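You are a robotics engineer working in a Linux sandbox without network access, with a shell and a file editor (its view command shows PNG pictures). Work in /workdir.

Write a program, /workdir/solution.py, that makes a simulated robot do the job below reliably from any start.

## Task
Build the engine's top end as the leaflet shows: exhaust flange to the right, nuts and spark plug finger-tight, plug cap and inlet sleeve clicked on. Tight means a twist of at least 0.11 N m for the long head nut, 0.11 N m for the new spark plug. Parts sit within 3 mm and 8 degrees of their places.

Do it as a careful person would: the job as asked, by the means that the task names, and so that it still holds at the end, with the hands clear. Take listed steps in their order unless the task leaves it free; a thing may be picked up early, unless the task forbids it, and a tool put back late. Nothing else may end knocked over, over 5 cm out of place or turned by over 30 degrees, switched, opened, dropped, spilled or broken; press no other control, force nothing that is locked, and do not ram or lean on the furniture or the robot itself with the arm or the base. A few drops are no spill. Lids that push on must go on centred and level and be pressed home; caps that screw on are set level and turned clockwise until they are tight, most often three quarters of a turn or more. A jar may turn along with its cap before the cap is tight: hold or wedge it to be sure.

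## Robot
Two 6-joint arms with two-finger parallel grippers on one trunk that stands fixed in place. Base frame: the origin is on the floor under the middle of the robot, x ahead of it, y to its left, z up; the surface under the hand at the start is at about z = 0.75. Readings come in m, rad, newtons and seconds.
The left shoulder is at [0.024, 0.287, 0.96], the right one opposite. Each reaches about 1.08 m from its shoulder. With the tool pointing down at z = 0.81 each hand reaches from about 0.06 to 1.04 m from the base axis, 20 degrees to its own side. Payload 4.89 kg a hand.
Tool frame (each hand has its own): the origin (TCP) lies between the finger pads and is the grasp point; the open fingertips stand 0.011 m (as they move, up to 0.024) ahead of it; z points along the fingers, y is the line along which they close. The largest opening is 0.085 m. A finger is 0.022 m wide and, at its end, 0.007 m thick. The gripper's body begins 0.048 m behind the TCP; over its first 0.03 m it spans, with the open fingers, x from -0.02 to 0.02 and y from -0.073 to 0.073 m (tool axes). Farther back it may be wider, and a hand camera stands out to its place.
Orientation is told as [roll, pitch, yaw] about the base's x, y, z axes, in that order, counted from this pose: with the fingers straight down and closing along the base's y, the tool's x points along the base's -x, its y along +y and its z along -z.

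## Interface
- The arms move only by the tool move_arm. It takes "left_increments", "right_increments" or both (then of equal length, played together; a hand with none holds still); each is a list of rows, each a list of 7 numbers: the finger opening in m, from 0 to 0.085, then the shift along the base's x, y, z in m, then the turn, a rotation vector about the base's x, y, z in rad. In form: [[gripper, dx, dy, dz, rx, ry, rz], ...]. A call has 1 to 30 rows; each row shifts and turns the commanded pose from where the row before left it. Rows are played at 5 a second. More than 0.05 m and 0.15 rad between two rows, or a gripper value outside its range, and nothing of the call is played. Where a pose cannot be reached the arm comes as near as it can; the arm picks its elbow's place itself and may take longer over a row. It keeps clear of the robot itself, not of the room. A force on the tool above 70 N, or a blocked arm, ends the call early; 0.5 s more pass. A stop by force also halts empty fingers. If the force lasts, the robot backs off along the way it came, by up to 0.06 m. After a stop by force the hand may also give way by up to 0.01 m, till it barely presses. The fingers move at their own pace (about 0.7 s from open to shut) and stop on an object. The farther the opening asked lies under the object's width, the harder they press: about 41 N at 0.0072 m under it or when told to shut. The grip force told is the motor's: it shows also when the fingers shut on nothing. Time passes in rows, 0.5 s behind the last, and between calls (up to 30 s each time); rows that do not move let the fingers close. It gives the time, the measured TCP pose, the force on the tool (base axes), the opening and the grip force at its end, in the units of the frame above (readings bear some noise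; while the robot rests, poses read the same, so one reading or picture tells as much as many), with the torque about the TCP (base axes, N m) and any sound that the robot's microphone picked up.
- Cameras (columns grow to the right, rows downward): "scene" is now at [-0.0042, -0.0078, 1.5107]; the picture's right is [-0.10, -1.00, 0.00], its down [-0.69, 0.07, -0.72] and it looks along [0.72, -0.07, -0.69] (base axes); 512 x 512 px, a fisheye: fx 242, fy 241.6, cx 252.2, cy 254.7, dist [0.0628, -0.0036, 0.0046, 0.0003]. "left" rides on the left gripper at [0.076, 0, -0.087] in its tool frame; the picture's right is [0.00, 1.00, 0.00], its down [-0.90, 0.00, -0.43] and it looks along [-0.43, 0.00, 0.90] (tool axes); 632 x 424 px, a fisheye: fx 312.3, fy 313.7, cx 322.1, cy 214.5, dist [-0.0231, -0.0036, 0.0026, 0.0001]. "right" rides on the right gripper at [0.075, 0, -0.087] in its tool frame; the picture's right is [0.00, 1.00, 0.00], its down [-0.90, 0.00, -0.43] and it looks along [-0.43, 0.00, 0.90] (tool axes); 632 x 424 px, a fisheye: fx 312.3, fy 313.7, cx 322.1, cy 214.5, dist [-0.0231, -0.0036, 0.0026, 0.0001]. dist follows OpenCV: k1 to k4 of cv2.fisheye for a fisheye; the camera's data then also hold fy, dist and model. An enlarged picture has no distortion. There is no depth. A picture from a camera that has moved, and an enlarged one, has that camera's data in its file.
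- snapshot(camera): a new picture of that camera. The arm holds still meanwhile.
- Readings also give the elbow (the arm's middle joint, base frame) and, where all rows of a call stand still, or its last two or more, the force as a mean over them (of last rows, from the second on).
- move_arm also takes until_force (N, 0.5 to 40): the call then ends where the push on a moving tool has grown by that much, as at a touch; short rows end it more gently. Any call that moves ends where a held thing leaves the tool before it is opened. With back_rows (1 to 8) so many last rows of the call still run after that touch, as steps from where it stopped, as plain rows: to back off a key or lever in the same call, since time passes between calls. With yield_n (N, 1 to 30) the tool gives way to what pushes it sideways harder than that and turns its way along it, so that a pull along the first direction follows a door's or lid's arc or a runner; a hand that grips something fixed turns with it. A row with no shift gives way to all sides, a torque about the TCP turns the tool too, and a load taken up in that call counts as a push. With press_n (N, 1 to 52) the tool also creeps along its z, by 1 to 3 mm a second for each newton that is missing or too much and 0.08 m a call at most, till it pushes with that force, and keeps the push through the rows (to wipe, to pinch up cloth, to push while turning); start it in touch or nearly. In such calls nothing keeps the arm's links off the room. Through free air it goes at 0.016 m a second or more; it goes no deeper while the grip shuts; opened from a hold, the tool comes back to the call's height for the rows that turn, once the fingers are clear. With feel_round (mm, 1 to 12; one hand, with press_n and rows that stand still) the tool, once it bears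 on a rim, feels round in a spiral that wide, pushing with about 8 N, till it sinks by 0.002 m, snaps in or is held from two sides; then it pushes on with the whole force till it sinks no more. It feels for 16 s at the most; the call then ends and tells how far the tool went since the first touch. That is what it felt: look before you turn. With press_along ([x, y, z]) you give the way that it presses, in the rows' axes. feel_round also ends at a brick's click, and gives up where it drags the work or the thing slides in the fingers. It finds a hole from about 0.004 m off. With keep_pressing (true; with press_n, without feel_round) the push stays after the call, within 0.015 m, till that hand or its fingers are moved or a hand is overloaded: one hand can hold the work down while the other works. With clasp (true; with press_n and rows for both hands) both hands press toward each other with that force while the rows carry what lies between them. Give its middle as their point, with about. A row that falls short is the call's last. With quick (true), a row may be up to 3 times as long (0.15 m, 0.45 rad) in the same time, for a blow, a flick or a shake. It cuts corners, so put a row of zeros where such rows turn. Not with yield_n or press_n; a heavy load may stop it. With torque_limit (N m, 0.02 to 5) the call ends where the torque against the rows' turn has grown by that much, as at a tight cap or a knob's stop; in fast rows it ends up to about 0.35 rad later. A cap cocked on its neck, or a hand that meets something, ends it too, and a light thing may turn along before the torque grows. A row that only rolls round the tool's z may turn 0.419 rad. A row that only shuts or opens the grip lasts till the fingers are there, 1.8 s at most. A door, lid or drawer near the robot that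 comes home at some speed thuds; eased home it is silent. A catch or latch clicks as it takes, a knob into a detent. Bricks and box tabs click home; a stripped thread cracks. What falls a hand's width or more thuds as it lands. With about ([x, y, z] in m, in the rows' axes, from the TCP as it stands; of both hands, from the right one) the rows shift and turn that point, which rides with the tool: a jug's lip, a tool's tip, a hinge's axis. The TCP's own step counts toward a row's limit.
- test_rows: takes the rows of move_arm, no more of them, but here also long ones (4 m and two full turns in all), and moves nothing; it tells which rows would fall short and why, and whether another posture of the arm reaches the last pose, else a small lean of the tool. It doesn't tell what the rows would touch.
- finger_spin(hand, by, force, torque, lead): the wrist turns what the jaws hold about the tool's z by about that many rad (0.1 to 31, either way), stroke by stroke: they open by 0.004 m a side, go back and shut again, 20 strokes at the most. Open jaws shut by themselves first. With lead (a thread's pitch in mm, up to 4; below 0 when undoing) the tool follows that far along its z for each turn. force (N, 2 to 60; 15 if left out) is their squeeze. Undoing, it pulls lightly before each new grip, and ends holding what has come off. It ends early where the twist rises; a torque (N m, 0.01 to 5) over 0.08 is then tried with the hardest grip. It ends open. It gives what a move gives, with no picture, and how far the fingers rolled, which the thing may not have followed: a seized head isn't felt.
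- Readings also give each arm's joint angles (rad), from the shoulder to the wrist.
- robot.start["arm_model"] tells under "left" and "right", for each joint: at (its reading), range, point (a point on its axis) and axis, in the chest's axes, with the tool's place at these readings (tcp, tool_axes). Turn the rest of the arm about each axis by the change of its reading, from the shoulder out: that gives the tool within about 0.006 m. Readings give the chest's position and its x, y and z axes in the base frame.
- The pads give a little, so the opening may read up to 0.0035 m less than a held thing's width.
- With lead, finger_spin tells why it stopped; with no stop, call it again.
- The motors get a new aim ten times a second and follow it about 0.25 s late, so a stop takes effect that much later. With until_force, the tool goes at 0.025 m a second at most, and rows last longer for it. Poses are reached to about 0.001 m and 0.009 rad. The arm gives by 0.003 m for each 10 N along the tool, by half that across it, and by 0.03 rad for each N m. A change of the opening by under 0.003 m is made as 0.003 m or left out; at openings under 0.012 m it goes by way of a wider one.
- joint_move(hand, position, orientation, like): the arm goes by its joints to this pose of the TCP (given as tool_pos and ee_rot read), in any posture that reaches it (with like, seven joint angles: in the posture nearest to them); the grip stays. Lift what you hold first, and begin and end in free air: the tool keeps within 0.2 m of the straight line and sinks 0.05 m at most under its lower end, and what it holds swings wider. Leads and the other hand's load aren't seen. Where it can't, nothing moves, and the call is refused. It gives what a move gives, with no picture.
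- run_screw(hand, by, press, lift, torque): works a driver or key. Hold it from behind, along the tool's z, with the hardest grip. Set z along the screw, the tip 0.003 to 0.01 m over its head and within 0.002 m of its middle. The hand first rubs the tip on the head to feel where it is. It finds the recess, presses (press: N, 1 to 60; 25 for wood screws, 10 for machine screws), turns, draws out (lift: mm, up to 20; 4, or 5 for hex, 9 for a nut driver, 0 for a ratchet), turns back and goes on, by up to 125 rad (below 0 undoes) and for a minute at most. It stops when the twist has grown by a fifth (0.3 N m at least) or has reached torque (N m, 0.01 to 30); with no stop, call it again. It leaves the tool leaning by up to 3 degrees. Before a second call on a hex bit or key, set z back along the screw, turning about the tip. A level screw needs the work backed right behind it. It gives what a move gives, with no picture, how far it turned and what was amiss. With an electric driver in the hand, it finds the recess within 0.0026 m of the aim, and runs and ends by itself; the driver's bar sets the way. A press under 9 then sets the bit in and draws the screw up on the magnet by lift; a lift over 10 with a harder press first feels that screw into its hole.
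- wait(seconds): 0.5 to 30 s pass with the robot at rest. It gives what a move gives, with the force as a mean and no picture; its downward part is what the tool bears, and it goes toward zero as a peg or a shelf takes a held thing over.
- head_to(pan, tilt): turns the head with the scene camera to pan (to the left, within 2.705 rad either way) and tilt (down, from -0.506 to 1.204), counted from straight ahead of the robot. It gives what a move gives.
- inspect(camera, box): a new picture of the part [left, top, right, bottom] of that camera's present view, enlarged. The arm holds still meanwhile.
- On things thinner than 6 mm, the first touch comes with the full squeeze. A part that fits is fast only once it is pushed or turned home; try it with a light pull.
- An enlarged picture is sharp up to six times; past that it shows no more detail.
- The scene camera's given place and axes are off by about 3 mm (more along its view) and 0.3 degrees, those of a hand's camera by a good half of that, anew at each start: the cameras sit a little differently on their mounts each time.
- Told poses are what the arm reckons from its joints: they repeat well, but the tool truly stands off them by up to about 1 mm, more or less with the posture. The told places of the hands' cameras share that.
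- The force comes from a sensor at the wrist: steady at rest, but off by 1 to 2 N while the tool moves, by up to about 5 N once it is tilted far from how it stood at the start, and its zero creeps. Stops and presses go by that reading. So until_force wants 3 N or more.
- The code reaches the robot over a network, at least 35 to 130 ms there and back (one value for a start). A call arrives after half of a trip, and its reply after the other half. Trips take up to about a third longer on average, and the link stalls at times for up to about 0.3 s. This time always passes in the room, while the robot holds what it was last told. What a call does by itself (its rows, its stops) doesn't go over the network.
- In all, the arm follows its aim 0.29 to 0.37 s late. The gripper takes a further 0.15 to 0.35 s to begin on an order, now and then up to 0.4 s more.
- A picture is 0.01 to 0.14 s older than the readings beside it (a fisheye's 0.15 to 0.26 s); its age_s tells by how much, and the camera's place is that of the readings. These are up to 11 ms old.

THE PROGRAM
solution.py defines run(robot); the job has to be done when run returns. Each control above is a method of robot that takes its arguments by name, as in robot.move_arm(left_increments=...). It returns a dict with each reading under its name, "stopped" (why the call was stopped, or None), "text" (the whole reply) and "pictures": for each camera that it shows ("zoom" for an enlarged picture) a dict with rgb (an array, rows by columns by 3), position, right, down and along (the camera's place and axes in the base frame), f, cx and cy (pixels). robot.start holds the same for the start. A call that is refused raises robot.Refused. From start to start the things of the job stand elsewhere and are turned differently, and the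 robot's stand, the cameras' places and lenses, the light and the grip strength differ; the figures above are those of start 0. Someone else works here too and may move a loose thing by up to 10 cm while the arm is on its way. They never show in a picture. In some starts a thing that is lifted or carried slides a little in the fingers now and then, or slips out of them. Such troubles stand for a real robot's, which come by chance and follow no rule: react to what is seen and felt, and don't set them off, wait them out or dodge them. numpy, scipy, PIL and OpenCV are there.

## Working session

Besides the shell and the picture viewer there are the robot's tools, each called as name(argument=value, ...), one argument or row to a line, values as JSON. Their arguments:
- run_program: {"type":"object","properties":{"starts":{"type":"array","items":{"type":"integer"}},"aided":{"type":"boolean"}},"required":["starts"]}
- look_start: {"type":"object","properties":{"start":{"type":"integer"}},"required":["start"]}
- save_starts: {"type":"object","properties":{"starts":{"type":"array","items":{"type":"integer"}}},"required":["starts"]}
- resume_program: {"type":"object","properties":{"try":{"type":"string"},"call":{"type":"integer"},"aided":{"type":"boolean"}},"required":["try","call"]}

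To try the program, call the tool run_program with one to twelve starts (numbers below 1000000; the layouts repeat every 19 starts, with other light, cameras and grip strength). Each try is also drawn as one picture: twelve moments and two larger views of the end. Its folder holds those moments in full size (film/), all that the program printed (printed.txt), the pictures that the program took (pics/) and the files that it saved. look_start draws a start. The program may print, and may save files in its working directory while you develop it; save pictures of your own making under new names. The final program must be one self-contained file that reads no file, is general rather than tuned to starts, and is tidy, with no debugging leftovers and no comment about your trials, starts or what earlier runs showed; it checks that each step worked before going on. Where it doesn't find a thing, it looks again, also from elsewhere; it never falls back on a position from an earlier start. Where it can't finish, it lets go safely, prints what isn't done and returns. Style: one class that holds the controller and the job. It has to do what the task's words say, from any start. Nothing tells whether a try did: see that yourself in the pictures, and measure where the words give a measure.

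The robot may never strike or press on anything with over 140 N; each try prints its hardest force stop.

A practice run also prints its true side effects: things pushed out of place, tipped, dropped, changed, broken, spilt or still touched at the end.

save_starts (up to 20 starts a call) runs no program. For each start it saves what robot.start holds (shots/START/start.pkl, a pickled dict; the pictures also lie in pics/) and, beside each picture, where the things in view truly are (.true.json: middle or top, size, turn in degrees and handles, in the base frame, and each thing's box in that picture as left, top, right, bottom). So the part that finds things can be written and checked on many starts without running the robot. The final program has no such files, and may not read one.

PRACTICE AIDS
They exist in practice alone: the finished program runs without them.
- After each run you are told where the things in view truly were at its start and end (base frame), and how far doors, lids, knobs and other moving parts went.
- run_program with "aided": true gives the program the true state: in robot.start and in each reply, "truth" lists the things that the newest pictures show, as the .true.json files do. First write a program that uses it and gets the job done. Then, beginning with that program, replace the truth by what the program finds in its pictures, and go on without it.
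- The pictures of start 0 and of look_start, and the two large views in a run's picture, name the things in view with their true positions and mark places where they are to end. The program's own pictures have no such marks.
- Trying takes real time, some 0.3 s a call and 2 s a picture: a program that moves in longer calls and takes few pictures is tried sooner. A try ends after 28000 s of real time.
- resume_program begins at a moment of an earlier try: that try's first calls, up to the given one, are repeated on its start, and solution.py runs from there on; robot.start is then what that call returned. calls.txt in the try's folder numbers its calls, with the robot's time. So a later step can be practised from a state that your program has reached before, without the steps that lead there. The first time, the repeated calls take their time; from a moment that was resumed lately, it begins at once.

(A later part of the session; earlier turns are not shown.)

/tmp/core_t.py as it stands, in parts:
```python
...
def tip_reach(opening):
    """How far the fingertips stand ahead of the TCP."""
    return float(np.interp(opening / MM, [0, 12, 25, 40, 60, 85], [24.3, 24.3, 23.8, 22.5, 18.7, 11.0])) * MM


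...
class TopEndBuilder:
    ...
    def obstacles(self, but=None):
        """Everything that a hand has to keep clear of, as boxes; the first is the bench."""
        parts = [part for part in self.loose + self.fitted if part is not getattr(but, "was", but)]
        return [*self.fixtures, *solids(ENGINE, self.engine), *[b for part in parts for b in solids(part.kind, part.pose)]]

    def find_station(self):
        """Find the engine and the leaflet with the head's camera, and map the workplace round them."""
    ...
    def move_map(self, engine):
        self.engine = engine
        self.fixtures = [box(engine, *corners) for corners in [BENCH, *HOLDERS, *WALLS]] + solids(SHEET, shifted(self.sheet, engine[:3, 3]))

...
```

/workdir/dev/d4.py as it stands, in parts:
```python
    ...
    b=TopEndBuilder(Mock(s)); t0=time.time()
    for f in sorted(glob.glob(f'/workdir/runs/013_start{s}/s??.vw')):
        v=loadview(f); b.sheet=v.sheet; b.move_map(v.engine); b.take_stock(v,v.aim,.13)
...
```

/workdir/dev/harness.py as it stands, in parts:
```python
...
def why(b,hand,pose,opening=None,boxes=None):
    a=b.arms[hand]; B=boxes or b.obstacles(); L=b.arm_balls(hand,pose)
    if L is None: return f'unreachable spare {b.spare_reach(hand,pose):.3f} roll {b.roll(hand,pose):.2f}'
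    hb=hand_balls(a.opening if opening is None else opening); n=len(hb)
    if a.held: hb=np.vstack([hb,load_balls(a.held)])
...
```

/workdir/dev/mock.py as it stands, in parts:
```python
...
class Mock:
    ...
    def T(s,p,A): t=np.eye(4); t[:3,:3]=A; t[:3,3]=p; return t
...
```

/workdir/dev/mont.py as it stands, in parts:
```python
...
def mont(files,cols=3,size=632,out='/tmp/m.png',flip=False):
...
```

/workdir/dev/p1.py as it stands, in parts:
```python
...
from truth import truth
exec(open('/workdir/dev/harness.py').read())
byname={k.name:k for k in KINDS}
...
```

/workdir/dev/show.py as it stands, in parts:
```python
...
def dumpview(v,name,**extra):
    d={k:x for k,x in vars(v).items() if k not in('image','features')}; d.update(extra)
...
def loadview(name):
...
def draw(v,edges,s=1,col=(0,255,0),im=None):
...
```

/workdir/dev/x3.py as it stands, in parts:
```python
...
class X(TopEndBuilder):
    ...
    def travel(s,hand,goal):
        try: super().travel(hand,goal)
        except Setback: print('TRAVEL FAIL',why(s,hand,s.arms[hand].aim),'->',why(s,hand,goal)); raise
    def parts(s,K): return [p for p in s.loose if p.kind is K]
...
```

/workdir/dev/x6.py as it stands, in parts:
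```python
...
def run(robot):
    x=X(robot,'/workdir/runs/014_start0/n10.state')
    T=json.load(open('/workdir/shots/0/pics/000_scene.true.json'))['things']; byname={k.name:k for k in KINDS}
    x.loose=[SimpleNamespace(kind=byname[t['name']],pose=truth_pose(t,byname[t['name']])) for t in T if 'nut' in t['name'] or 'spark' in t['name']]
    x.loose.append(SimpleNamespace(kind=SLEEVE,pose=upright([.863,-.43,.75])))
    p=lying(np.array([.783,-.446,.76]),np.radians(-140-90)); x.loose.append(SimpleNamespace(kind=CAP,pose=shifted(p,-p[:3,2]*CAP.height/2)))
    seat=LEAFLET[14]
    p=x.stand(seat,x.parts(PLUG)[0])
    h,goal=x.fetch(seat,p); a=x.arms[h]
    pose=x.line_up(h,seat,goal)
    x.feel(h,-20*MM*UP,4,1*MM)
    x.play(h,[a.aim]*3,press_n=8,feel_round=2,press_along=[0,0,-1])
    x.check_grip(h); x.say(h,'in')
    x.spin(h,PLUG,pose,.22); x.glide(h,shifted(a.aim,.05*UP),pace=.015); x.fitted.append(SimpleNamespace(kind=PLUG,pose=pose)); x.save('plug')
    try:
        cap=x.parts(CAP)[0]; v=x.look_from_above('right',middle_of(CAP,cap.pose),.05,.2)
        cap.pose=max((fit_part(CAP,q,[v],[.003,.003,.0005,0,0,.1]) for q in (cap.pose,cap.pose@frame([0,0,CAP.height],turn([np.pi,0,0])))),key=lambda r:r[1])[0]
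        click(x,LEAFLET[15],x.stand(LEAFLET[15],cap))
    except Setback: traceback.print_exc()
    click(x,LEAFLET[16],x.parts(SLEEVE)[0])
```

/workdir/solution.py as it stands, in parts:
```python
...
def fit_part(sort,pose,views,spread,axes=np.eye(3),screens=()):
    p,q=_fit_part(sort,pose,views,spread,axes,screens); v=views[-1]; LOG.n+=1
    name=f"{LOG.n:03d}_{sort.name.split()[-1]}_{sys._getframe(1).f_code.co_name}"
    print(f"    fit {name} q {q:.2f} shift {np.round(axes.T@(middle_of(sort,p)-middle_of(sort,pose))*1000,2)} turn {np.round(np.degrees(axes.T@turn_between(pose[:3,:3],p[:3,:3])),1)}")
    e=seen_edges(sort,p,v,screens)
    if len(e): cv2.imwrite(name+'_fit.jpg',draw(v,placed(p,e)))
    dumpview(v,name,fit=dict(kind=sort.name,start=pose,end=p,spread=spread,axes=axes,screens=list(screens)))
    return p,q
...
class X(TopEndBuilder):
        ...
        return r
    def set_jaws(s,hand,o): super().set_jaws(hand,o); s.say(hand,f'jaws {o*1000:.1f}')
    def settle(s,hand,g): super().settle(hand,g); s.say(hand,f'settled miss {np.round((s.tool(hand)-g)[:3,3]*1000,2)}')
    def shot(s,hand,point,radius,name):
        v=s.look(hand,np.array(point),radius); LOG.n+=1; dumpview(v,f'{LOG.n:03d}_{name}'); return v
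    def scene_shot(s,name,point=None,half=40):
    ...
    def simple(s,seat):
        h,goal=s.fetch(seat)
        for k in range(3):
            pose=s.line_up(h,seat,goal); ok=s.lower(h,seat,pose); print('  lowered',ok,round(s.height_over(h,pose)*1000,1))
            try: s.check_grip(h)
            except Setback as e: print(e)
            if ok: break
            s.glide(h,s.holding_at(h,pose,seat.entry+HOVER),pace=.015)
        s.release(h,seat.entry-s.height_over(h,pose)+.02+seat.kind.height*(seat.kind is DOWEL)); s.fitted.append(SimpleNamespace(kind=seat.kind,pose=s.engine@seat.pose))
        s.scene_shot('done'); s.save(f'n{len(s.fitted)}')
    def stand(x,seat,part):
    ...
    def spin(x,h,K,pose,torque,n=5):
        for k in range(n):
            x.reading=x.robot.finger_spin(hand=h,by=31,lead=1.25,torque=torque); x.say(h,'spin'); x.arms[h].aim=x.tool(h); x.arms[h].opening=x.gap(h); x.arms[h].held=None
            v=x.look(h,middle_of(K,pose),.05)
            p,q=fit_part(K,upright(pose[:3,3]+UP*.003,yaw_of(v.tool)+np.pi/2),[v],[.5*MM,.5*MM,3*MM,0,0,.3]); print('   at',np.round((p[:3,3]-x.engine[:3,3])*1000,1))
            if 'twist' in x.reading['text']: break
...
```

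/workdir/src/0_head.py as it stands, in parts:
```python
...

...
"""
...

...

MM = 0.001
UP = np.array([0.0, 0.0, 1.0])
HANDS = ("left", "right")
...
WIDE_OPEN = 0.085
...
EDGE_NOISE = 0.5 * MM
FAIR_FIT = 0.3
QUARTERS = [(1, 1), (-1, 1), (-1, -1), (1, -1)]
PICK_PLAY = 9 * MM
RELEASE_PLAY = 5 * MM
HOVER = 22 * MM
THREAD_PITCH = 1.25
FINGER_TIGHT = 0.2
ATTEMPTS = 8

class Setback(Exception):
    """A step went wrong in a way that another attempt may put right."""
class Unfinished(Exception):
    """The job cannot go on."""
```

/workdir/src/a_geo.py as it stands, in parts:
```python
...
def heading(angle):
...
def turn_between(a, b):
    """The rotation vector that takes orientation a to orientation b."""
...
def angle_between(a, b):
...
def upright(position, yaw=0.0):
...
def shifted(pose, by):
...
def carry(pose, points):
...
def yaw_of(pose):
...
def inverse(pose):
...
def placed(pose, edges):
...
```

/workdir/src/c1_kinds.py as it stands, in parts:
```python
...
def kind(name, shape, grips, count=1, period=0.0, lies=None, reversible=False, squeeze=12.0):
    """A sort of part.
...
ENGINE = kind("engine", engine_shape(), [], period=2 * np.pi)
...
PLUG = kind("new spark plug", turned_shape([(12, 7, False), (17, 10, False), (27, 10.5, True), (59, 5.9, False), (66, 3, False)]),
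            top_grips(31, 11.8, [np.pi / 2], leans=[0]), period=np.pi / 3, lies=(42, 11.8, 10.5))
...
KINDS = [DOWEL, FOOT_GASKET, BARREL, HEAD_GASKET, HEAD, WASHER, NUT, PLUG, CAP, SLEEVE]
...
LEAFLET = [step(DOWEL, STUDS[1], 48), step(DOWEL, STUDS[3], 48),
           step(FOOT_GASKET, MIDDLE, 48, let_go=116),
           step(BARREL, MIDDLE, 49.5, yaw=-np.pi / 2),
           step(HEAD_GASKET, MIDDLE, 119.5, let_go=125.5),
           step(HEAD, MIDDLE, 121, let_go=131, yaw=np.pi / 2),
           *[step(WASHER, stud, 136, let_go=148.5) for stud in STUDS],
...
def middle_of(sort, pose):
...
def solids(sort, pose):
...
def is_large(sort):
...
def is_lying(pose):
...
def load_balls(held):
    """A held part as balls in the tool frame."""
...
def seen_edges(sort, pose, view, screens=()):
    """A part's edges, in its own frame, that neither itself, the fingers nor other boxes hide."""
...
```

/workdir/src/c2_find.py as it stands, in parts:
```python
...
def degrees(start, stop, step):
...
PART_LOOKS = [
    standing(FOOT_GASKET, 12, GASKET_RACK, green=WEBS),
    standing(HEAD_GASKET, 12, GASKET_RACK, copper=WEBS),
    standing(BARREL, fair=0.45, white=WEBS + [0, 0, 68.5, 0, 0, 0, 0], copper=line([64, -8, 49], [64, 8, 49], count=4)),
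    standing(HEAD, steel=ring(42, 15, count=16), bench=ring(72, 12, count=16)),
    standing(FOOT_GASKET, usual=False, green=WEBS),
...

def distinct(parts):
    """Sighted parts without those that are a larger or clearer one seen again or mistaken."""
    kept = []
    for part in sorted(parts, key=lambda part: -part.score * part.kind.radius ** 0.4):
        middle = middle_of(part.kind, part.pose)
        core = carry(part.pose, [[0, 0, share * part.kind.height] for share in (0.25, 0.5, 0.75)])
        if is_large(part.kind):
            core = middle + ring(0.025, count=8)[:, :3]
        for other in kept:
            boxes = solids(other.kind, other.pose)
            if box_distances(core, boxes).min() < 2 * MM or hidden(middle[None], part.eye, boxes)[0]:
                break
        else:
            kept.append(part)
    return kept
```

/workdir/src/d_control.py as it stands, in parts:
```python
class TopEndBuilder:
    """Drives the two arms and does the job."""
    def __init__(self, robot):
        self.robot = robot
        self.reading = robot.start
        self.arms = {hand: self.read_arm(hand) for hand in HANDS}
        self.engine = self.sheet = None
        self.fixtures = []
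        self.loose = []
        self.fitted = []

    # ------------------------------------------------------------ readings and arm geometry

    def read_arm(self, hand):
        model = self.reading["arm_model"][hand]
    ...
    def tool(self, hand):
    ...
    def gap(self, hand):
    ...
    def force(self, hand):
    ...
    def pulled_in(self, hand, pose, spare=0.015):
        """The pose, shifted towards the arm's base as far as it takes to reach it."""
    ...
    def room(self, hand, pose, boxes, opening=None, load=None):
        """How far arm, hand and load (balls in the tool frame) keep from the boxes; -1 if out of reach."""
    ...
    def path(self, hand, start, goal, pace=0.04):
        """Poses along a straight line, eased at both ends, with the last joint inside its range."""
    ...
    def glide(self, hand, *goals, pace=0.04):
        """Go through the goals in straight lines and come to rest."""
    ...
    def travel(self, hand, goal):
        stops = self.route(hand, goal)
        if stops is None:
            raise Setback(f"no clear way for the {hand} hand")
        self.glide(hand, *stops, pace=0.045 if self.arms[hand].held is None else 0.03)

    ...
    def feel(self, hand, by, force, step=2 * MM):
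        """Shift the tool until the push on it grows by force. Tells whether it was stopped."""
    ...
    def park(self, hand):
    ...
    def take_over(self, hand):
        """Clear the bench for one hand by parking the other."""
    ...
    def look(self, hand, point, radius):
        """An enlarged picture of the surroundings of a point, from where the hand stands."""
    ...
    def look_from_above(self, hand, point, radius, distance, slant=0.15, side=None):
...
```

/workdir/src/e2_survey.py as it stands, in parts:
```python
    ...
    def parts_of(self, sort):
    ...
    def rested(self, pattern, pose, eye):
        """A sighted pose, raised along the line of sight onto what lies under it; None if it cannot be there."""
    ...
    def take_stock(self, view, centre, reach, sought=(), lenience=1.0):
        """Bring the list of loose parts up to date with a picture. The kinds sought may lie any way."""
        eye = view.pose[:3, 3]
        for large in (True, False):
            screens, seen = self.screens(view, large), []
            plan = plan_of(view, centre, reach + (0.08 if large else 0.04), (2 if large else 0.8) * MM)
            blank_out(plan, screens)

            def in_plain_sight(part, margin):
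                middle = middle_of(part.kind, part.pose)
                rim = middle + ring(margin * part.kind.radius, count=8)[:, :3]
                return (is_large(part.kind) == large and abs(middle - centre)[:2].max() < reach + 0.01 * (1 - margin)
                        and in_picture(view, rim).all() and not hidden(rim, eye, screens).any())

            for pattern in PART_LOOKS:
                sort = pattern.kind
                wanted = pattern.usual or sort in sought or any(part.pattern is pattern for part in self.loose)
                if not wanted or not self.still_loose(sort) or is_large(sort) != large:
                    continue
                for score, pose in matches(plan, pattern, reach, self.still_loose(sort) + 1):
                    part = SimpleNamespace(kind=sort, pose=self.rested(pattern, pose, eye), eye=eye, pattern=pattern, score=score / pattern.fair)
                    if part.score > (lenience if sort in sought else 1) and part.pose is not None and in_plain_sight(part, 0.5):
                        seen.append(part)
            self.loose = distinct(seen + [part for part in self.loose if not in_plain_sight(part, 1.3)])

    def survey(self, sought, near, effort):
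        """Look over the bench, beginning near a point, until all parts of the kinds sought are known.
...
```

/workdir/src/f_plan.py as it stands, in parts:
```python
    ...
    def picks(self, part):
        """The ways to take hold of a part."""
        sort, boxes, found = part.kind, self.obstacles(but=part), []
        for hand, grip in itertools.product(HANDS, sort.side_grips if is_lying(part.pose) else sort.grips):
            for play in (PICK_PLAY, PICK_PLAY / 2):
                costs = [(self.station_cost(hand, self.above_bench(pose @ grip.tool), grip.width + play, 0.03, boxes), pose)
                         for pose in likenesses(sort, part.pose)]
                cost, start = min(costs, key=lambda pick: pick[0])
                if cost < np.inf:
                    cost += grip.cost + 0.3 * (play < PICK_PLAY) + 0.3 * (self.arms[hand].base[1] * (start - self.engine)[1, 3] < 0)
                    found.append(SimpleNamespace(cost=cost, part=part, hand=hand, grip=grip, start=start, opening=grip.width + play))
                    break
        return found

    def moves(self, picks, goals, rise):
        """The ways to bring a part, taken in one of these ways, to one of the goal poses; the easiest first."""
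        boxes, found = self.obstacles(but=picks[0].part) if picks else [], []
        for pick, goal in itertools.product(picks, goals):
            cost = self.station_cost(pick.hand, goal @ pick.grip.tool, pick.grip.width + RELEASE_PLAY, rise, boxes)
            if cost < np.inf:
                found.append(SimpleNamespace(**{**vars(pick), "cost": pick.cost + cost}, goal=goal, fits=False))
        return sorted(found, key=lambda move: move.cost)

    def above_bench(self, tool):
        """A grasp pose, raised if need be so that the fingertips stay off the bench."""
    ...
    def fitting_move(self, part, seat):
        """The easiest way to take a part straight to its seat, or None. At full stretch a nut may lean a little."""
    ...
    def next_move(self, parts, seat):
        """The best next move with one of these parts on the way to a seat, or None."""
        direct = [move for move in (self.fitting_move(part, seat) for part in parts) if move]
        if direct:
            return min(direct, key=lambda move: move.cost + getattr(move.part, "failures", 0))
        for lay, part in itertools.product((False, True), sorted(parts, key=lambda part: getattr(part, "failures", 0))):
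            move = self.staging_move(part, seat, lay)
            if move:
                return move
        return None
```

```bash
cd /workdir && cat > src/g_handle.py <<'EOF'

    # ------------------------------------------------------------ picking up and setting down

    def look_at(self, hand, sort, pose):
        return self.look(hand, middle_of(sort, pose), max(1.25 * sort.radius, 0.025))

    def measure(self, sort, pose, views, slack):
        """Where a part rests, from close pictures."""
        if is_lying(pose):
            sway = 0.07 * (sort is PLUG)
            pose, quality = fit_part(sort, pose, views, [0.4 * MM, slack, slack, 0.04, sway, sway], pose[:3, :3])
        else:
            pose, quality = fit_part(sort, pose, views, [slack, slack, 0.5 * MM, 0, 0, 0.04 * bool(sort.period)])
        if quality < FAIR_FIT:
            raise Setback(f"the {sort.name} is not as it was seen")
        return pose

    def revisit(self, move):
        """Look again at the part that a move is to take, and at its neighbours. Gives the part as it is now."""
        hand, sort, middle = move.hand, move.part.kind, middle_of(move.part.kind, move.part.pose)
        self.arms[hand].opening = WIDE_OPEN
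        view = self.look_from_above(hand, middle, 0.16, 0.27 + sort.height / 2, 0.15, yaw_of(move.start @ move.grip.tool))
        if view is None:
            return move.part
        self.take_stock(view, middle, 0.12, [sort], 0.75)
        for part in self.parts_of(sort):
            if np.linalg.norm(middle_of(sort, part.pose) - middle) < 0.012:
                part.views = [self.look_at(hand, sort, part.pose)]
                part.pose = self.measure(sort, part.pose, part.views, 1.2 * MM)
                return part
        raise Setback(f"the {sort.name} is no longer where it was")

    def pick(self, move):
        hand, grip, sort, pose = move.hand, move.grip, move.part.kind, move.start
        arm = self.arms[hand]
        self.take_over(hand)
        arm.opening = move.opening
        self.travel(hand, self.hover_over(pose @ grip.tool, sort, pose))
        view = self.look_at(hand, sort, pose)
        if sort is PLUG:
            pose = self.measure(sort, pose, [*move.part.views, view], 1.5 * MM)
        pose = self.measure(sort, pose, [view], 1.2 * MM)
        grasp = self.above_bench(pose @ grip.tool)
        self.glide(hand, self.hover_over(grasp, sort, pose, 3 * MM), pace=0.015)
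        if self.feel(hand, (grasp - arm.aim)[:3, 3], 6, 4 * MM):
            if (self.tool(hand) - grasp)[2, 3] > 2 * MM:
                raise Setback(f"a finger came down on something beside the {sort.name}")
            self.glide(hand, shifted(arm.aim, 0.9 * MM * UP))
        else:
            self.play(hand, [arm.aim] * 2)
        self.take_hold(hand, sort, pose, grip)
        self.loose = [part for part in self.loose if part is not move.part]
        self.glide(hand, shifted(arm.aim, 0.028 * UP), pace=0.012)
        self.check_grip(hand)

    def take_hold(self, hand, sort, pose, grip):
        self.set_jaws(hand, grip.width - sort.squeeze)
        if abs(self.gap(hand) - grip.width) > 4 * MM:
            raise Setback(f"the fingers did not close on the {sort.name}")
        self.arms[hand].held = SimpleNamespace(kind=sort, home=pose, width=self.gap(hand), grip=inverse(self.tool(hand)) @ pose)

    def hover_over(self, grasp, sort, pose, margin=0.012):
        """The grasp pose, raised until the fingertips clear the part's top by a margin."""
        top = max(middle[2] + abs(axes[2]) @ half for middle, axes, half, _ in solids(sort, pose))
        lowest = carry(grasp, [[x, 0, tip_reach(0.02)] for x in (-0.011, 0.011)])[:, 2].min()
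        return shifted(grasp, (top + margin - lowest) * UP)

    def is_holding(self, hand):
        arm = self.arms[hand]
        return arm.held is not None and self.gap(hand) > max(arm.held.width - 2.6 * MM, arm.opening + MM)

    def check_grip(self, hand):
        """Measure how the held part sits in the fingers, allowing for more slip only if less does not explain it."""
        held = self.arms[hand].held
        if not self.is_holding(hand):
            raise Setback(f"the {held.kind.name} has left the fingers")
        view = self.look_at(hand, held.kind, self.tool(hand) @ held.grip)
        spread = np.array([0.6, 0.7, 0.6, 30, 30, 10] if is_large(held.kind) else [0.6, 0.4, 0.6, 4, 20, 4]) * MM
        fits = []
        for looser in (1, 3, 8):
            slip = np.array([looser, 1, looser, 1, looser, 1]) * spread
            pose, quality = fit_part(held.kind, view.tool @ held.grip, [view], slip, view.tool[:3, :3])
            fits.append((quality - 0.06 * len(fits), pose))
            if quality > GOOD_FIT:
                break
        quality, pose = max(fits, key=lambda fit: fit[0])
        if quality < FAIR_FIT:
            raise Setback(f"the {held.kind.name} cannot be made out in the fingers")
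        held.grip = inverse(view.tool) @ pose

    def holding_at(self, hand, pose, rise=0.0):
        """The tool pose that holds the part rise above a pose."""
        return shifted(pose, rise * UP) @ inverse(self.arms[hand].held.grip)

    def height_over(self, hand, pose):
        """How high the held part is above a pose."""
        return (self.tool(hand) @ self.arms[hand].held.grip - pose)[2, 3]

    def release(self, hand):
        arm = self.arms[hand]
        arm.held = None
        self.set_jaws(hand, self.gap(hand) + RELEASE_PLAY)

    def withdraw(self, hand, also=()):
        """Raise the hand until it is clear of everything, and of the boxes given."""
        arm, boxes = self.arms[hand], [*self.obstacles(), *also]
        pose = arm.aim
        load = None if arm.held is None else load_balls(arm.held)
        for rise in np.arange(0, 0.16, 0.004):
            pose = self.pulled_in(hand, shifted(arm.aim, rise * UP), 0.003)
            if self.room(hand, pose, boxes, load=load) > 9 * MM:
                break
        self.glide(hand, pose, pace=0.015)

    def set_down(self, hand, pose, blind=False):
        """Set the held part down in a pose and let go. Blind, it is not looked at and felt down from higher up."""
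        arm = self.arms[hand]
        sort, margin = arm.held.kind, 0.022 if blind else 5 * MM
        self.travel(hand, self.holding_at(hand, pose, 0.028))
        if not blind:
            self.check_grip(hand)
        self.glide(hand, self.holding_at(hand, pose, margin), pace=0.012)
        if self.feel(hand, -(margin + 4 * MM) * UP, 3, 1 * MM):
            self.glide(hand, shifted(arm.aim, 0.8 * MM * UP))
        elif not blind:
            raise Setback(f"the {sort.name} met no support")
        self.release(hand)
        self.loose.append(sighting(sort, pose, pose[:3, 3] + UP))
        self.glide(hand, self.hover_over(arm.aim, sort, pose), pace=0.015)

    def fetch(self, seat):
        """Find a part for a seat, stand it up or shift it as needed, and take it. Gives the last move."""
        sort = seat.kind
        for _ in range(4):
            for effort in range(4):
                move = self.next_move(self.parts_of(sort), seat)
                if move:
                    break
                self.survey([sort], self.last_seen, effort)
            move = move or self.next_move(self.parts_of(sort), seat)
            if move is None:
                raise Unfinished(f"no {sort.name} can be {'taken' if self.parts_of(sort) else 'found'}")
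            self.last_seen = move.part.pose[:3, 3]
            self.mishaps.append(move)
            part = self.revisit(move)
            self.mishaps.pop()
            move = self.next_move([part], seat)
            if move is None:
                continue
            self.mishaps.append(move)
            self.pick(move)
            if move.fits:
                return move
            self.set_down(move.hand, move.goal)
            self.mishaps.pop()
        raise Setback(f"the {sort.name} has not come to stand ready")
EOF
cat > src/h_fit.py <<'EOF'

    # ------------------------------------------------------------ fitting

    def built_up(self, but=None):
        """The fitted parts that are tall enough to hide something, as boxes."""
        return [b for part in self.fitted if part.kind is not but and part.kind.height > 0.01 for b in solids(part.kind, part.pose)]

    def engine_in(self, view, hand, guide, screens=()):
        """The engine's frame, shifted to where a picture shows the guide: the engine or a part on it."""
        engine = self.arms[hand].engine
        start = engine if guide is ENGINE else engine @ inverse(self.engine) @ next(part.pose for part in self.fitted if part.kind is guide)
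        pose, quality = fit_part(guide, start, [view], [0.7 * MM, 0.7 * MM, 0.2 * MM, 0, 0, 0.001 if guide is ENGINE else 0.02],
                                 screens=[*screens, *self.built_up(but=guide)])
        return shifted(engine, (pose - start)[:3, 3] * [1, 1, 0]) if quality >= FAIR_FIT else engine

    def line_up(self, hand, seat, goal):
        """Hold the part just over the way into its seat. Gives the seat as this hand finds it."""
        arm, sort = self.arms[hand], seat.kind
        hover = self.pulled_in(hand, self.holding_at(hand, arm.engine @ goal, seat.entry + HOVER), 0.004)
        aside = shifted(hover, 0.01 * UP - 0.07 * heading(yaw_of(hover)))
        peek = is_large(sort) and self.room(hand, aside, self.obstacles(), load=load_balls(arm.held)) > 0.012
        self.travel(hand, aside if peek else hover)
        view = self.look(hand, carry(arm.engine @ goal, [0, 0, seat.entry]), 0.06 if is_large(sort) else 0.045)
        pose = self.engine_in(view, hand, seat.guide, solids(sort, view.tool @ arm.held.grip)) @ goal
        if peek:
            self.travel(hand, hover)
        self.check_grip(hand)
        self.settle(hand, self.holding_at(hand, pose, seat.entry + 2.5 * MM))
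        return pose

    def lower(self, hand, pose, height, beyond):
        """Take the held part down to a height over its seat, feeling round wherever it catches."""
        arm = self.arms[hand]
        for _ in range(4):
            before = self.height_over(hand, pose)
            self.feel(hand, (height - before - beyond) * UP, 5, 3 * MM if before - height > 0.012 else 1.5 * MM)
            if self.height_over(hand, pose) < height + 1.5 * MM:
                return True
            self.play(hand, [arm.aim] * 3, press_n=8, feel_round=3, press_along=[0, 0, -1])
            if self.height_over(hand, pose) < height + 1.5 * MM:
                return True
            if self.height_over(hand, pose) > before - 4 * MM:
                return False
        return False

    def insert(self, hand, seat, goal):
        """Bring the held part into its seat as far as it goes freely. Gives the seat as this hand finds it."""
        height = seat.let_go if seat.finish == "set" else seat.entry - 3 * MM
        for _ in range(3):
            pose = self.line_up(hand, seat, goal)
            if self.lower(hand, pose, height, 0 if seat.let_go else 3 * MM):
                self.check_grip(hand)
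                if self.height_over(hand, pose) < height + 3 * MM:
                    return pose
            self.glide(hand, shifted(self.arms[hand].aim, (seat.entry + 6 * MM - self.height_over(hand, pose)) * UP), pace=0.012)
            self.check_grip(hand)
        raise Setback(f"the {seat.kind.name} does not go in")

    def screw_down(self, hand, seat, pose, grip):
        """Spin the part in the fingers until it is finger-tight. Tells whether it is."""
        arm, sort = self.arms[hand], seat.kind
        for _ in range(7):
            self.reading = self.robot.finger_spin(hand=hand, by=31, lead=THREAD_PITCH, torque=FINGER_TIGHT)
            arm.aim, arm.opening, arm.held = self.tool(hand), self.gap(hand), None
            if self.reading["stopped"]:
                return "twist" in self.reading["stopped"]
            expected = upright((arm.aim @ inverse(grip.tool))[:3, 3], yaw_of(arm.aim @ inverse(grip.tool)))
            seen, quality = fit_part(sort, expected, [self.look_at(hand, sort, expected)], [0.5 * MM, 0.5 * MM, 2.5 * MM, 0, 0, 0.3])
            sunk = min((expected - seen)[2, 3], (expected - pose)[2, 3])
            if quality >= FAIR_FIT and sunk > MM:
                self.glide(hand, shifted(arm.aim, -sunk * UP))
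        return False

    def click_on(self, hand, seat, pose):
        """Push the held part home and try it with a light pull. Tells whether it holds."""
        arm = self.arms[hand]
        self.feel(hand, -(self.height_over(hand, pose) + 0.012) * UP, 40, 1.5 * MM)
        self.play(hand, [arm.aim] * 3, press_n=50, press_along=[0, 0, -1])
        self.play(hand, [arm.aim] * 3, press_n=1, press_along=[0, 0, -1])
        holds = self.feel(hand, 4 * MM * UP, 4, 0.8 * MM)
        self.feel(hand, -6 * MM * UP, 8, 0.8 * MM)
        return holds

    def finish(self, hand, seat, pose, grip):
        """Make the part fast as its step asks, let go and draw back. Tells whether it is fast."""
        self.delivered = True
        if seat.finish == "screw":
            fast = self.screw_down(hand, seat, pose, grip)
        else:
            fast = seat.finish == "set" or self.click_on(hand, seat, pose)
            self.release(hand)
        self.withdraw(hand, solids(seat.kind, shifted(pose, (seat.entry if seat.finish != "set" else 0) * UP)))
        return fast

    def find_in_seat(self, hand, seat):
        """Look at a seat. Gives the pose, in the engine's frame, of the part in or over it, or None."""
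        sort, place = seat.kind, seat.pose[:3, 3]
        outward = np.arctan2(place[1], place[0]) if place[:2].any() else np.pi
        self.arms[hand].opening = WIDE_OPEN
        self.fitted.append(SimpleNamespace(kind=sort, pose=shifted(self.engine @ seat.pose, 0.012 * UP)))
        try:
            view = self.look_from_above(hand, carry(self.engine @ seat.pose, [0, 0, sort.height]), 0.075, 0.21, 0.42, outward)
        finally:
            self.fitted.pop()
        if view is None:
            raise Setback(f"no view of the {sort.name}")
        engine = self.engine_in(view, hand, seat.guide, solids(sort, self.engine @ seat.pose))
        screens = [] if sort.height > 0.02 or place[2] > 0.1 else solids(ENGINE, engine)[6:]
        fits = []
        for rise in np.arange(0, seat.entry + 4 * MM, 7 * MM):
            spread = [0.5 * MM, 0.5 * MM, 2.5 * MM, 0.02, 0.02, 0.3 * (seat.finish == "screw") + 0.005]
            fits.append(fit_part(sort, shifted(engine @ seat.pose, rise * UP), [view], spread, screens=screens))
            if fits[-1][1] > GOOD_FIT:
                break
        pose, quality = max(fits, key=lambda fit: fit[1])
        return inverse(engine) @ pose if quality >= FAIR_FIT else None

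    def rework(self, seat, found):
        """Take hold again of a part that is not home yet and finish it. Tells whether it is then fast."""
        part = sighting(seat.kind, self.engine @ found, None)
        move = self.fitting_move(part, seat)
        if move is None:
            raise Setback(f"the {seat.kind.name} cannot be taken hold of again")
        hand, arm = move.hand, self.arms[move.hand]
        pose = arm.engine @ inverse(self.engine) @ move.start
        self.take_over(hand)
        arm.opening = move.opening
        self.travel(hand, self.hover_over(pose @ move.grip.tool, seat.kind, pose))
        if self.feel(hand, (pose @ move.grip.tool - arm.aim)[:3, 3], 6, 4 * MM):
            raise Setback(f"a finger came down on something beside the {seat.kind.name}")
        self.take_hold(hand, seat.kind, pose, move.grip)
        home = shifted(pose, (seat.pose - found)[2, 3] * UP)
        if seat.finish == "set":
            self.lower(hand, home, seat.let_go, 0 if seat.let_go else 3 * MM)
        return self.finish(hand, seat, home, move.grip)

    # ------------------------------------------------------------ the job

    def recover(self):
        """After a setback: put back what is still held, and get both hands empty and clear."""
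        for hand in HANDS:
            arm = self.arms[hand]
            self.play(hand, [arm.aim] * 2)
            if arm.held is not None:
                self.last_seen = self.tool(hand)[:3, 3]
            if self.is_holding(hand) and not self.delivered:
                try:
                    self.withdraw(hand)
                    self.set_down(hand, arm.held.home, blind=True)
                    continue
                except Setback as trouble:
                    print(f"While putting it back: {trouble}.")
            if self.gap(hand) < WIDE_OPEN - RELEASE_PLAY:
                self.release(hand)
            self.withdraw(hand)

    def install(self, seat):
        """Carry out one step of the leaflet and see that it worked."""
        self.mishaps, self.delivered, fast, hand = [], False, False, HANDS[0]
        for _ in range(ATTEMPTS):
            try:
                if not self.delivered:
                    move = self.fetch(seat)
                    hand, goal = move.hand, shifted(inverse(self.engine) @ move.goal, -seat.let_go * UP)
                    fast = self.finish(hand, seat, self.insert(hand, seat, goal), move.grip)
                found = self.find_in_seat(hand, seat)
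                if found is None:
                    self.delivered, self.last_seen = False, self.engine[:3, 3]
                    raise Setback(f"the {seat.kind.name} is not in its place")
                home = np.linalg.norm((found - seat.pose)[:3, 3]) < 2.5 * MM and angle_between(found[:3, 2], UP) < 0.09
                if home and (fast or seat.finish == "set"):
                    self.fitted.append(SimpleNamespace(kind=seat.kind, pose=self.engine @ upright(seat.pose[:3, 3], yaw_of(found))))
                    return
                fast = self.rework(seat, found)
            except Setback as trouble:
                print(f"Trying again: {trouble}.")
                self.recover()
        raise Unfinished(f"the {seat.kind.name} could not be fitted")

    def prepare(self):
        self.find_station()
        for hand in HANDS:
            if not any(self.calibrate(hand) > GOOD_FIT for _ in range(3)):
                raise Unfinished(f"the {hand} camera cannot make out the engine")
            self.move_map(self.arms[hand].engine)
        self.last_seen = carry(self.engine, [-0.08, -0.46, 0])
        for effort in range(2):
            self.survey(KINDS, self.last_seen, effort)

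    def build(self):
        try:
            self.prepare()
            for seat in LEAFLET:
                self.install(seat)
        except (Setback, Unfinished, self.robot.Refused) as trouble:
            print(f"Stopped: {trouble}.")
        for hand in HANDS if self.engine is not None else ():
            self.park(hand)
        left = [seat.kind.name for seat in LEAFLET[len(self.fitted):]]
        print("Not done: " + ", ".join(left) + "." if left else "The top end is built.")


def run(robot):
    TopEndBuilder(robot).build()
EOF
python3 - <<'EOF'
p='/workdir/src/c2_find.py'; s=open(p).read()
s=s.replace('''def distinct(parts):''','''def sighting(sort, pose, eye, pattern=None, score=1.1):
    """A loose part as last seen; a score over 1 is a fair match."""
    return SimpleNamespace(kind=sort, pose=pose, eye=eye, pattern=pattern, score=score, views=[])


def distinct(parts):''')
s=s.replace("key=lambda part: -part.score * part.kind.radius ** 0.4","key=lambda part: -min(part.score, 1.6 + 0.05 * part.score) * part.kind.radius ** 0.3")
open(p,'w').write(s)
p='/workdir/src/e2_survey.py'; s=open(p).read()
s=s.replace("part = SimpleNamespace(kind=sort, pose=self.rested(pattern, pose, eye), eye=eye, pattern=pattern, score=score / pattern.fair)","part = sighting(sort, self.rested(pattern, pose, eye), eye, pattern, score / pattern.fair)")
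open(p,'w').write(s)
p='/workdir/src/0_head.py'; s=open(p).read()
s=s.replace("FAIR_FIT = 0.3\n","FAIR_FIT = 0.3\nGOOD_FIT = 0.55\n")
open(p,'w').write(s)
p='/workdir/src/d_control.py'; s=open(p).read()
s=s.replace('''        self.fitted = []
''','''        self.fitted = []
        self.mishaps = []
        self.last_seen = None
        self.delivered = False
''',1)
open(p,'w').write(s)
p='/workdir/src/f_plan.py'; s=open(p).read()
s=s.replace('''                    found.append(SimpleNamespace(cost=cost, part=part''','''                    cost += sum(0.3 * (move.grip is grip and move.hand == hand) + 0.3 * np.allclose(move.part.pose, part.pose, atol=0.05)
                                for move in self.mishaps)
                    found.append(SimpleNamespace(cost=cost, part=part''')
s=s.replace('''key=lambda move: move.cost + getattr(move.part, "failures", 0))''','''key=lambda move: move.cost)''')
s=s.replace('''        for lay, part in itertools.product((False, True), sorted(parts, key=lambda part: getattr(part, "failures", 0))):''','''        parts = sorted(parts, key=lambda part: min([pick.cost for pick in self.picks(part)], default=np.inf))
        for lay, part in itertools.product((False, True), parts):''')
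open(p,'w').write(s)
EOF
cat > dev/xbase.py <<'EOF'
sys.path.insert(0,'/workdir')
import traceback
_fit_part=fit_part
LOG=SimpleNamespace(n=0,tag='')
def fit_part(sort,pose,views,spread,axes=np.eye(3),screens=()):
    p,q=_fit_part(sort,pose,views,spread,axes,screens); v=views[-1]; LOG.n+=1
    name=f"{LOG.n:03d}_{sort.name.split()[-1]}_{sys._getframe(1).f_code.co_name}"
    print(f"    fit {name} q {q:.2f} d {np.round(axes.T@(middle_of(sort,p)-middle_of(sort,pose))*1000,1)} t {np.round(np.degrees(axes.T@turn_between(pose[:3,:3],p[:3,:3])),1)}")
    if not hasattr(v,'name'): v.name=name; dumpview(v,name)
    pickle.dump(dict(view=v.name,views=[getattr(w,'name',None) for w in views],kind=sort.name,start=pose,end=p,spread=spread,axes=axes,screens=list(screens),q=q),open(name+'.fit','wb'))
    return p,q
class Spy:
    def __init__(s,robot): s._r=robot; s.start=robot.start; s.Refused=robot.Refused; s.n=0
    def __getattr__(s,name):
        f=getattr(s._r,name)
        def g(**k):
            s.n+=1; r=f(**k)
            if name=='finger_spin': s.owner.reading=r; s.owner.say(k['hand'],'spin')
            return r
        return g
BY={k.name:k for k in KINDS}
class X(TopEndBuilder):
    def __init__(s,robot,state=None):
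        robot=Spy(robot); robot.owner=s
        if not state: return super().__init__(robot)
        st=pickle.load(open(state,'rb')); robot.n=st.pop('calls'); s.__dict__.update(st); s.robot=robot; s.reading=robot.start; s.mishaps=[]
        for p in s.loose+s.fitted+[a.held for a in s.arms.values() if a.held]: p.kind=BY[p.kind]
        for p in s.loose: p.pattern=None if p.pattern is None else PART_LOOKS[p.pattern]
    def save(s,name):
        st={k:v for k,v in s.__dict__.items() if k not in('robot','reading','mishaps')}; st['calls']=s.robot.n
        cp=lambda p:SimpleNamespace(**{**vars(p),'kind':p.kind.name})
        st['loose']=[cp(p) for p in s.loose]; st['fitted']=[cp(p) for p in s.fitted]
        for p in st['loose']: p.views=[]; p.pattern=None if p.pattern is None else [q is p.pattern for q in PART_LOOKS].index(True)
        st['arms']={h:SimpleNamespace(**{**vars(a),'held':a.held and cp(a.held)}) for h,a in s.arms.items()}
        pickle.dump(st,open(name+'.state','wb')); print('STATE',name,'call',s.robot.n,'clock',s.reading['clock'])
    def mm(s,p): return np.round((np.asarray(p)-s.engine[:3,3])*1000,1)
    def say(s,hand,what):
        r=s.reading; t=s.tool(hand); a=s.arms[hand]
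        txt=' | '.join(l.split(';')[0] for l in r.get('text','').split('\n') if not l.startswith(('left','right','clock','chest','head'))).replace('the force on the tool changed by as much as was asked','FORCE')
        part=f" part {s.mm((t@a.held.grip)[:3,3])}" if a.held else ''
        print(f"{r['clock']:6.1f} #{s.robot.n} {hand[0]} {what}: tcp {s.mm(t[:3,3])}{part} F {np.round(s.force(hand),1)} gap {s.gap(hand)*1000:.1f}/{r[hand+'_finger_force']} {txt}")
    def play(s,hand,poses,**o):
        r=super().play(hand,poses,**o)
        if o or r or 'sound' in s.reading['text']: s.say(hand,' '.join(f'{k}={v}' for k,v in o.items() if k!='press_along'))
        return r
    def set_jaws(s,hand,o): super().set_jaws(hand,o); s.say(hand,f'jaws {o*1000:.1f}')
    def settle(s,hand,g): super().settle(hand,g); s.say(hand,f'settled {np.round((s.tool(hand)-g)[:3,3]*1000,1)}')
    def shot(s,hand,point,radius,name):
        v=s.look(hand,np.array(point),radius); LOG.n+=1; dumpview(v,f'{LOG.n:03d}_{name}'); return v
    def travel(s,hand,goal):
        try: super().travel(hand,goal)
        except Setback as e:
            if 'no clear' in str(e): print('TRAVEL FAIL',why(s,hand,s.arms[hand].aim),'->',why(s,hand,goal))
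            raise
    def take_stock(s,view,centre,reach,sought=(),lenience=1.0):
        old=list(s.loose); super().take_stock(view,centre,reach,sought,lenience); LOG.n+=1
        dumpview(view,f'{LOG.n:03d}_stock',aim=centre,engine=s.engine,sheet=s.sheet)
        mid=lambda p:middle_of(p.kind,p.pose)
        d=lambda p:f"{p.kind.name.split()[-1]}{'L'*is_lying(p.pose)}{s.mm(mid(p))[:2].round().astype(int).tolist()}{p.score:.1f}"
        new=lambda A,B:[d(p) for p in A if not any(q.kind is p.kind and np.linalg.norm(mid(p)-mid(q))<.006 for q in B)]
        print(f"    stock {LOG.n:03d} at {s.mm(centre)[:2].round()} +",*new(s.loose,old),'-',*new(old,s.loose))
    def pick(s,m):
        print(f"  pick {m.part.kind.name} {m.hand} at {s.mm(middle_of(m.part.kind,m.start))} lean {np.degrees(angle_between((m.start@m.grip.tool)[:3,2],-UP)):.0f} w {m.grip.width*1000:.0f}/{m.opening*1000:.0f} cost {m.cost:.1f} ->",'seat' if m.fits else (s.mm(m.goal[:3,3]),'L'*is_lying(m.goal)))
        super().pick(m)
    def find_in_seat(s,hand,seat):
        f=super().find_in_seat(hand,seat)
        print('  SEAT',seat.kind.name,None if f is None else (np.round((f-seat.pose)[:3,3]*1000,1),round(np.degrees(angle_between(f[:3,2],UP)),1))); return f
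    def install(s,seat):
        s.save(f'n{len(s.fitted)}'); print('=====',len(s.fitted),seat.kind.name); super().install(seat)
    def calibrate(s,hand):
        q=super().calibrate(hand); print('cal',hand,round(q,2),s.arms[hand].engine[:3,3]); return q
EOF
cat > dev/full.py <<'EOF'
def run(robot):
    X(robot).build()
EOF
cat > dev/ov.py <<'EOF'
# ov.py RUNDIR cols size n1 n2 ... : overlays of fits / plain views
from t import *
by={k.name:k for k in KINDS+[ENGINE]}
d='/workdir/runs/'+sys.argv[1]; ims=[]
for n in sys.argv[4:]:
    f=glob.glob(f'{d}/{int(n):03d}_*.fit')
    if f:
        F=pickle.load(open(f[0],'rb')); v=loadview(d+'/'+F['view']); K=by[F['kind']]; im=draw(v,placed(F['end'],seen_edges(K,F['end'],v,F['screens']))); t=os.path.basename(f[0])[:-4]+f" {F['q']:.2f}"
    else:
        f=glob.glob(f'{d}/{int(n):03d}_*.png'); im=cv2.imread(f[0]); t=os.path.basename(f[0])[:-4]
    cv2.putText(im,t,(4,22),0,.75,(0,255,255),2); ims.append(im)
mont(ims,int(sys.argv[2]),int(sys.argv[3]))
EOF
./build.sh dev/full.py
```

```text
1751 solution.py
```

run_program(
  starts=[0],
)

```text
start 0: the program crashed; ended at 51 s after 19 calls; force stops 0; side effects: none; picture: runs/018_start0/film.png
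truly, at the start (base frame, m): green foot gasket middle [0.805, 0.265, 0.763], turned -90.0 degrees; cylinder barrel middle [0.687, 0.119, 0.785], turned -142.0 degrees; copper head gasket middle [0.682, 0.265, 0.763], turned -90.0 degrees; cylinder head middle [0.855, 0.105, 0.765], turned 160.0 degrees; hollow dowel middle [0.664, -0.312, 0.758], turned -89.0 degrees; hollow dowel middle [0.685, -0.345, 0.758], turned 71.0 degrees; head washer middle [0.743, -0.218, 0.763], turned -90.0 degrees; head washer middle [0.651, -0.218, 0.763], turned -90.0 degrees; head washer middle [0.697, -0.218, 0.763], turned -90.0 degrees; head washer middle [0.789, -0.218, 0.763], turned -90.0 degrees; long head nut middle [0.622, -0.158, 0.756], turned 84.0 degrees; long head nut middle [0.646, -0.271, 0.756], turned 130.0 degrees; long head nut middle [0.85, -0.34, 0.756], turned 0.0 degrees; long head nut middle [0.819, -0.275, 0.756], turned 53.0 degrees; new spark plug middle [0.683, -0.541, 0.76], turned -117.0 degrees; red plug cap middle [0.788, -0.367, 0.76], turned -49.0 degrees
truly, at the end (base frame, m): green foot gasket middle [0.805, 0.265, 0.763], turned -90.0 degrees; cylinder barrel middle [0.687, 0.119, 0.785], turned -142.0 degrees; copper head gasket middle [0.682, 0.265, 0.763], turned -90.0 degrees; cylinder head middle [0.855, 0.105, 0.765], turned 160.0 degrees; hollow dowel middle [0.664, -0.312, 0.758], turned -89.0 degrees; hollow dowel middle [0.685, -0.345, 0.758], turned 71.0 degrees; head washer middle [0.743, -0.218, 0.763], turned -90.0 degrees; head washer middle [0.651, -0.218, 0.763], turned -90.0 degrees; head washer middle [0.697, -0.218, 0.763], turned -90.0 degrees; head washer middle [0.789, -0.218, 0.763], turned -90.0 degrees; long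 head nut middle [0.622, -0.158, 0.756], turned 84.0 degrees; long head nut middle [0.646, -0.271, 0.756], turned 130.0 degrees; long head nut middle [0.85, -0.34, 0.756], turned 0.0 degrees; long head nut middle [0.819, -0.275, 0.756], turned 53.0 degrees; new spark plug middle [0.683, -0.541, 0.76], turned -117.0 degrees; red plug cap middle [0.788, -0.367, 0.76], turned -49.0 degrees
cal left 0.86 [ 0.7741 -0.0693  0.7503]
cal right 0.9 [ 0.7743 -0.0691  0.7505]
Traceback (most recent call last):
  File "solution.py", line 1751, in run
    X(robot).build()
    ~~~~~~~~~~~~~~^^
  File "solution.py", line 1653, in build
    self.prepare()
    ~~~~~~~~~~~~^^
  File "solution.py", line 1649, in prepare
    self.survey(KINDS, self.last_seen, effort)
    ~~~~~~~~~~~^^^^^^^^^^^^^^^^^^^^^^^^^^^^^^^
  File "solution.py", line 1209, in survey
    self.take_stock(view, near, 0.14, sought if effort else (), 0.75 if effort > 1 else 1)
    ~~~~~~~~~~~~~~~^^^^^^^^^^^^^^^^^^^^^^^^^^^^^^^^^^^^^^^^^^^^^^^^^^^^^^^^^^^^^^^^^^^^^^^
  File "solution.py", line 1739, in take_stock
    print(f"    stock {LOG.n:03d} at {s.mm(centre)[:2].round()} +",*new(s.loose,old),'-',*new(old,s.loose))
                                                                    ~~~^^^^^^^^^^^^^
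  File "solution.py", line 1738, in <lambda>
    new=lambda A,B:[d(p) for p in A if not any(q.kind is p.kind and np.linalg.norm(mid(p)-mid(q))<.006 for q in B)]
                    ~^^^
  File "solution.py", line 1737, in <lambda>
    d=lambda p:f"{p.kind.name.split()[-1]}{'L'*is_lying(p.pose)}{s.mm(mid(p))[:2].round().astype(int).tolist()}{p.score:.1f}"
                                           ~~~^~~~~~~~~~~~~~~~~
TypeError: can't multiply sequence by non-int of type 'numpy.bool'
```

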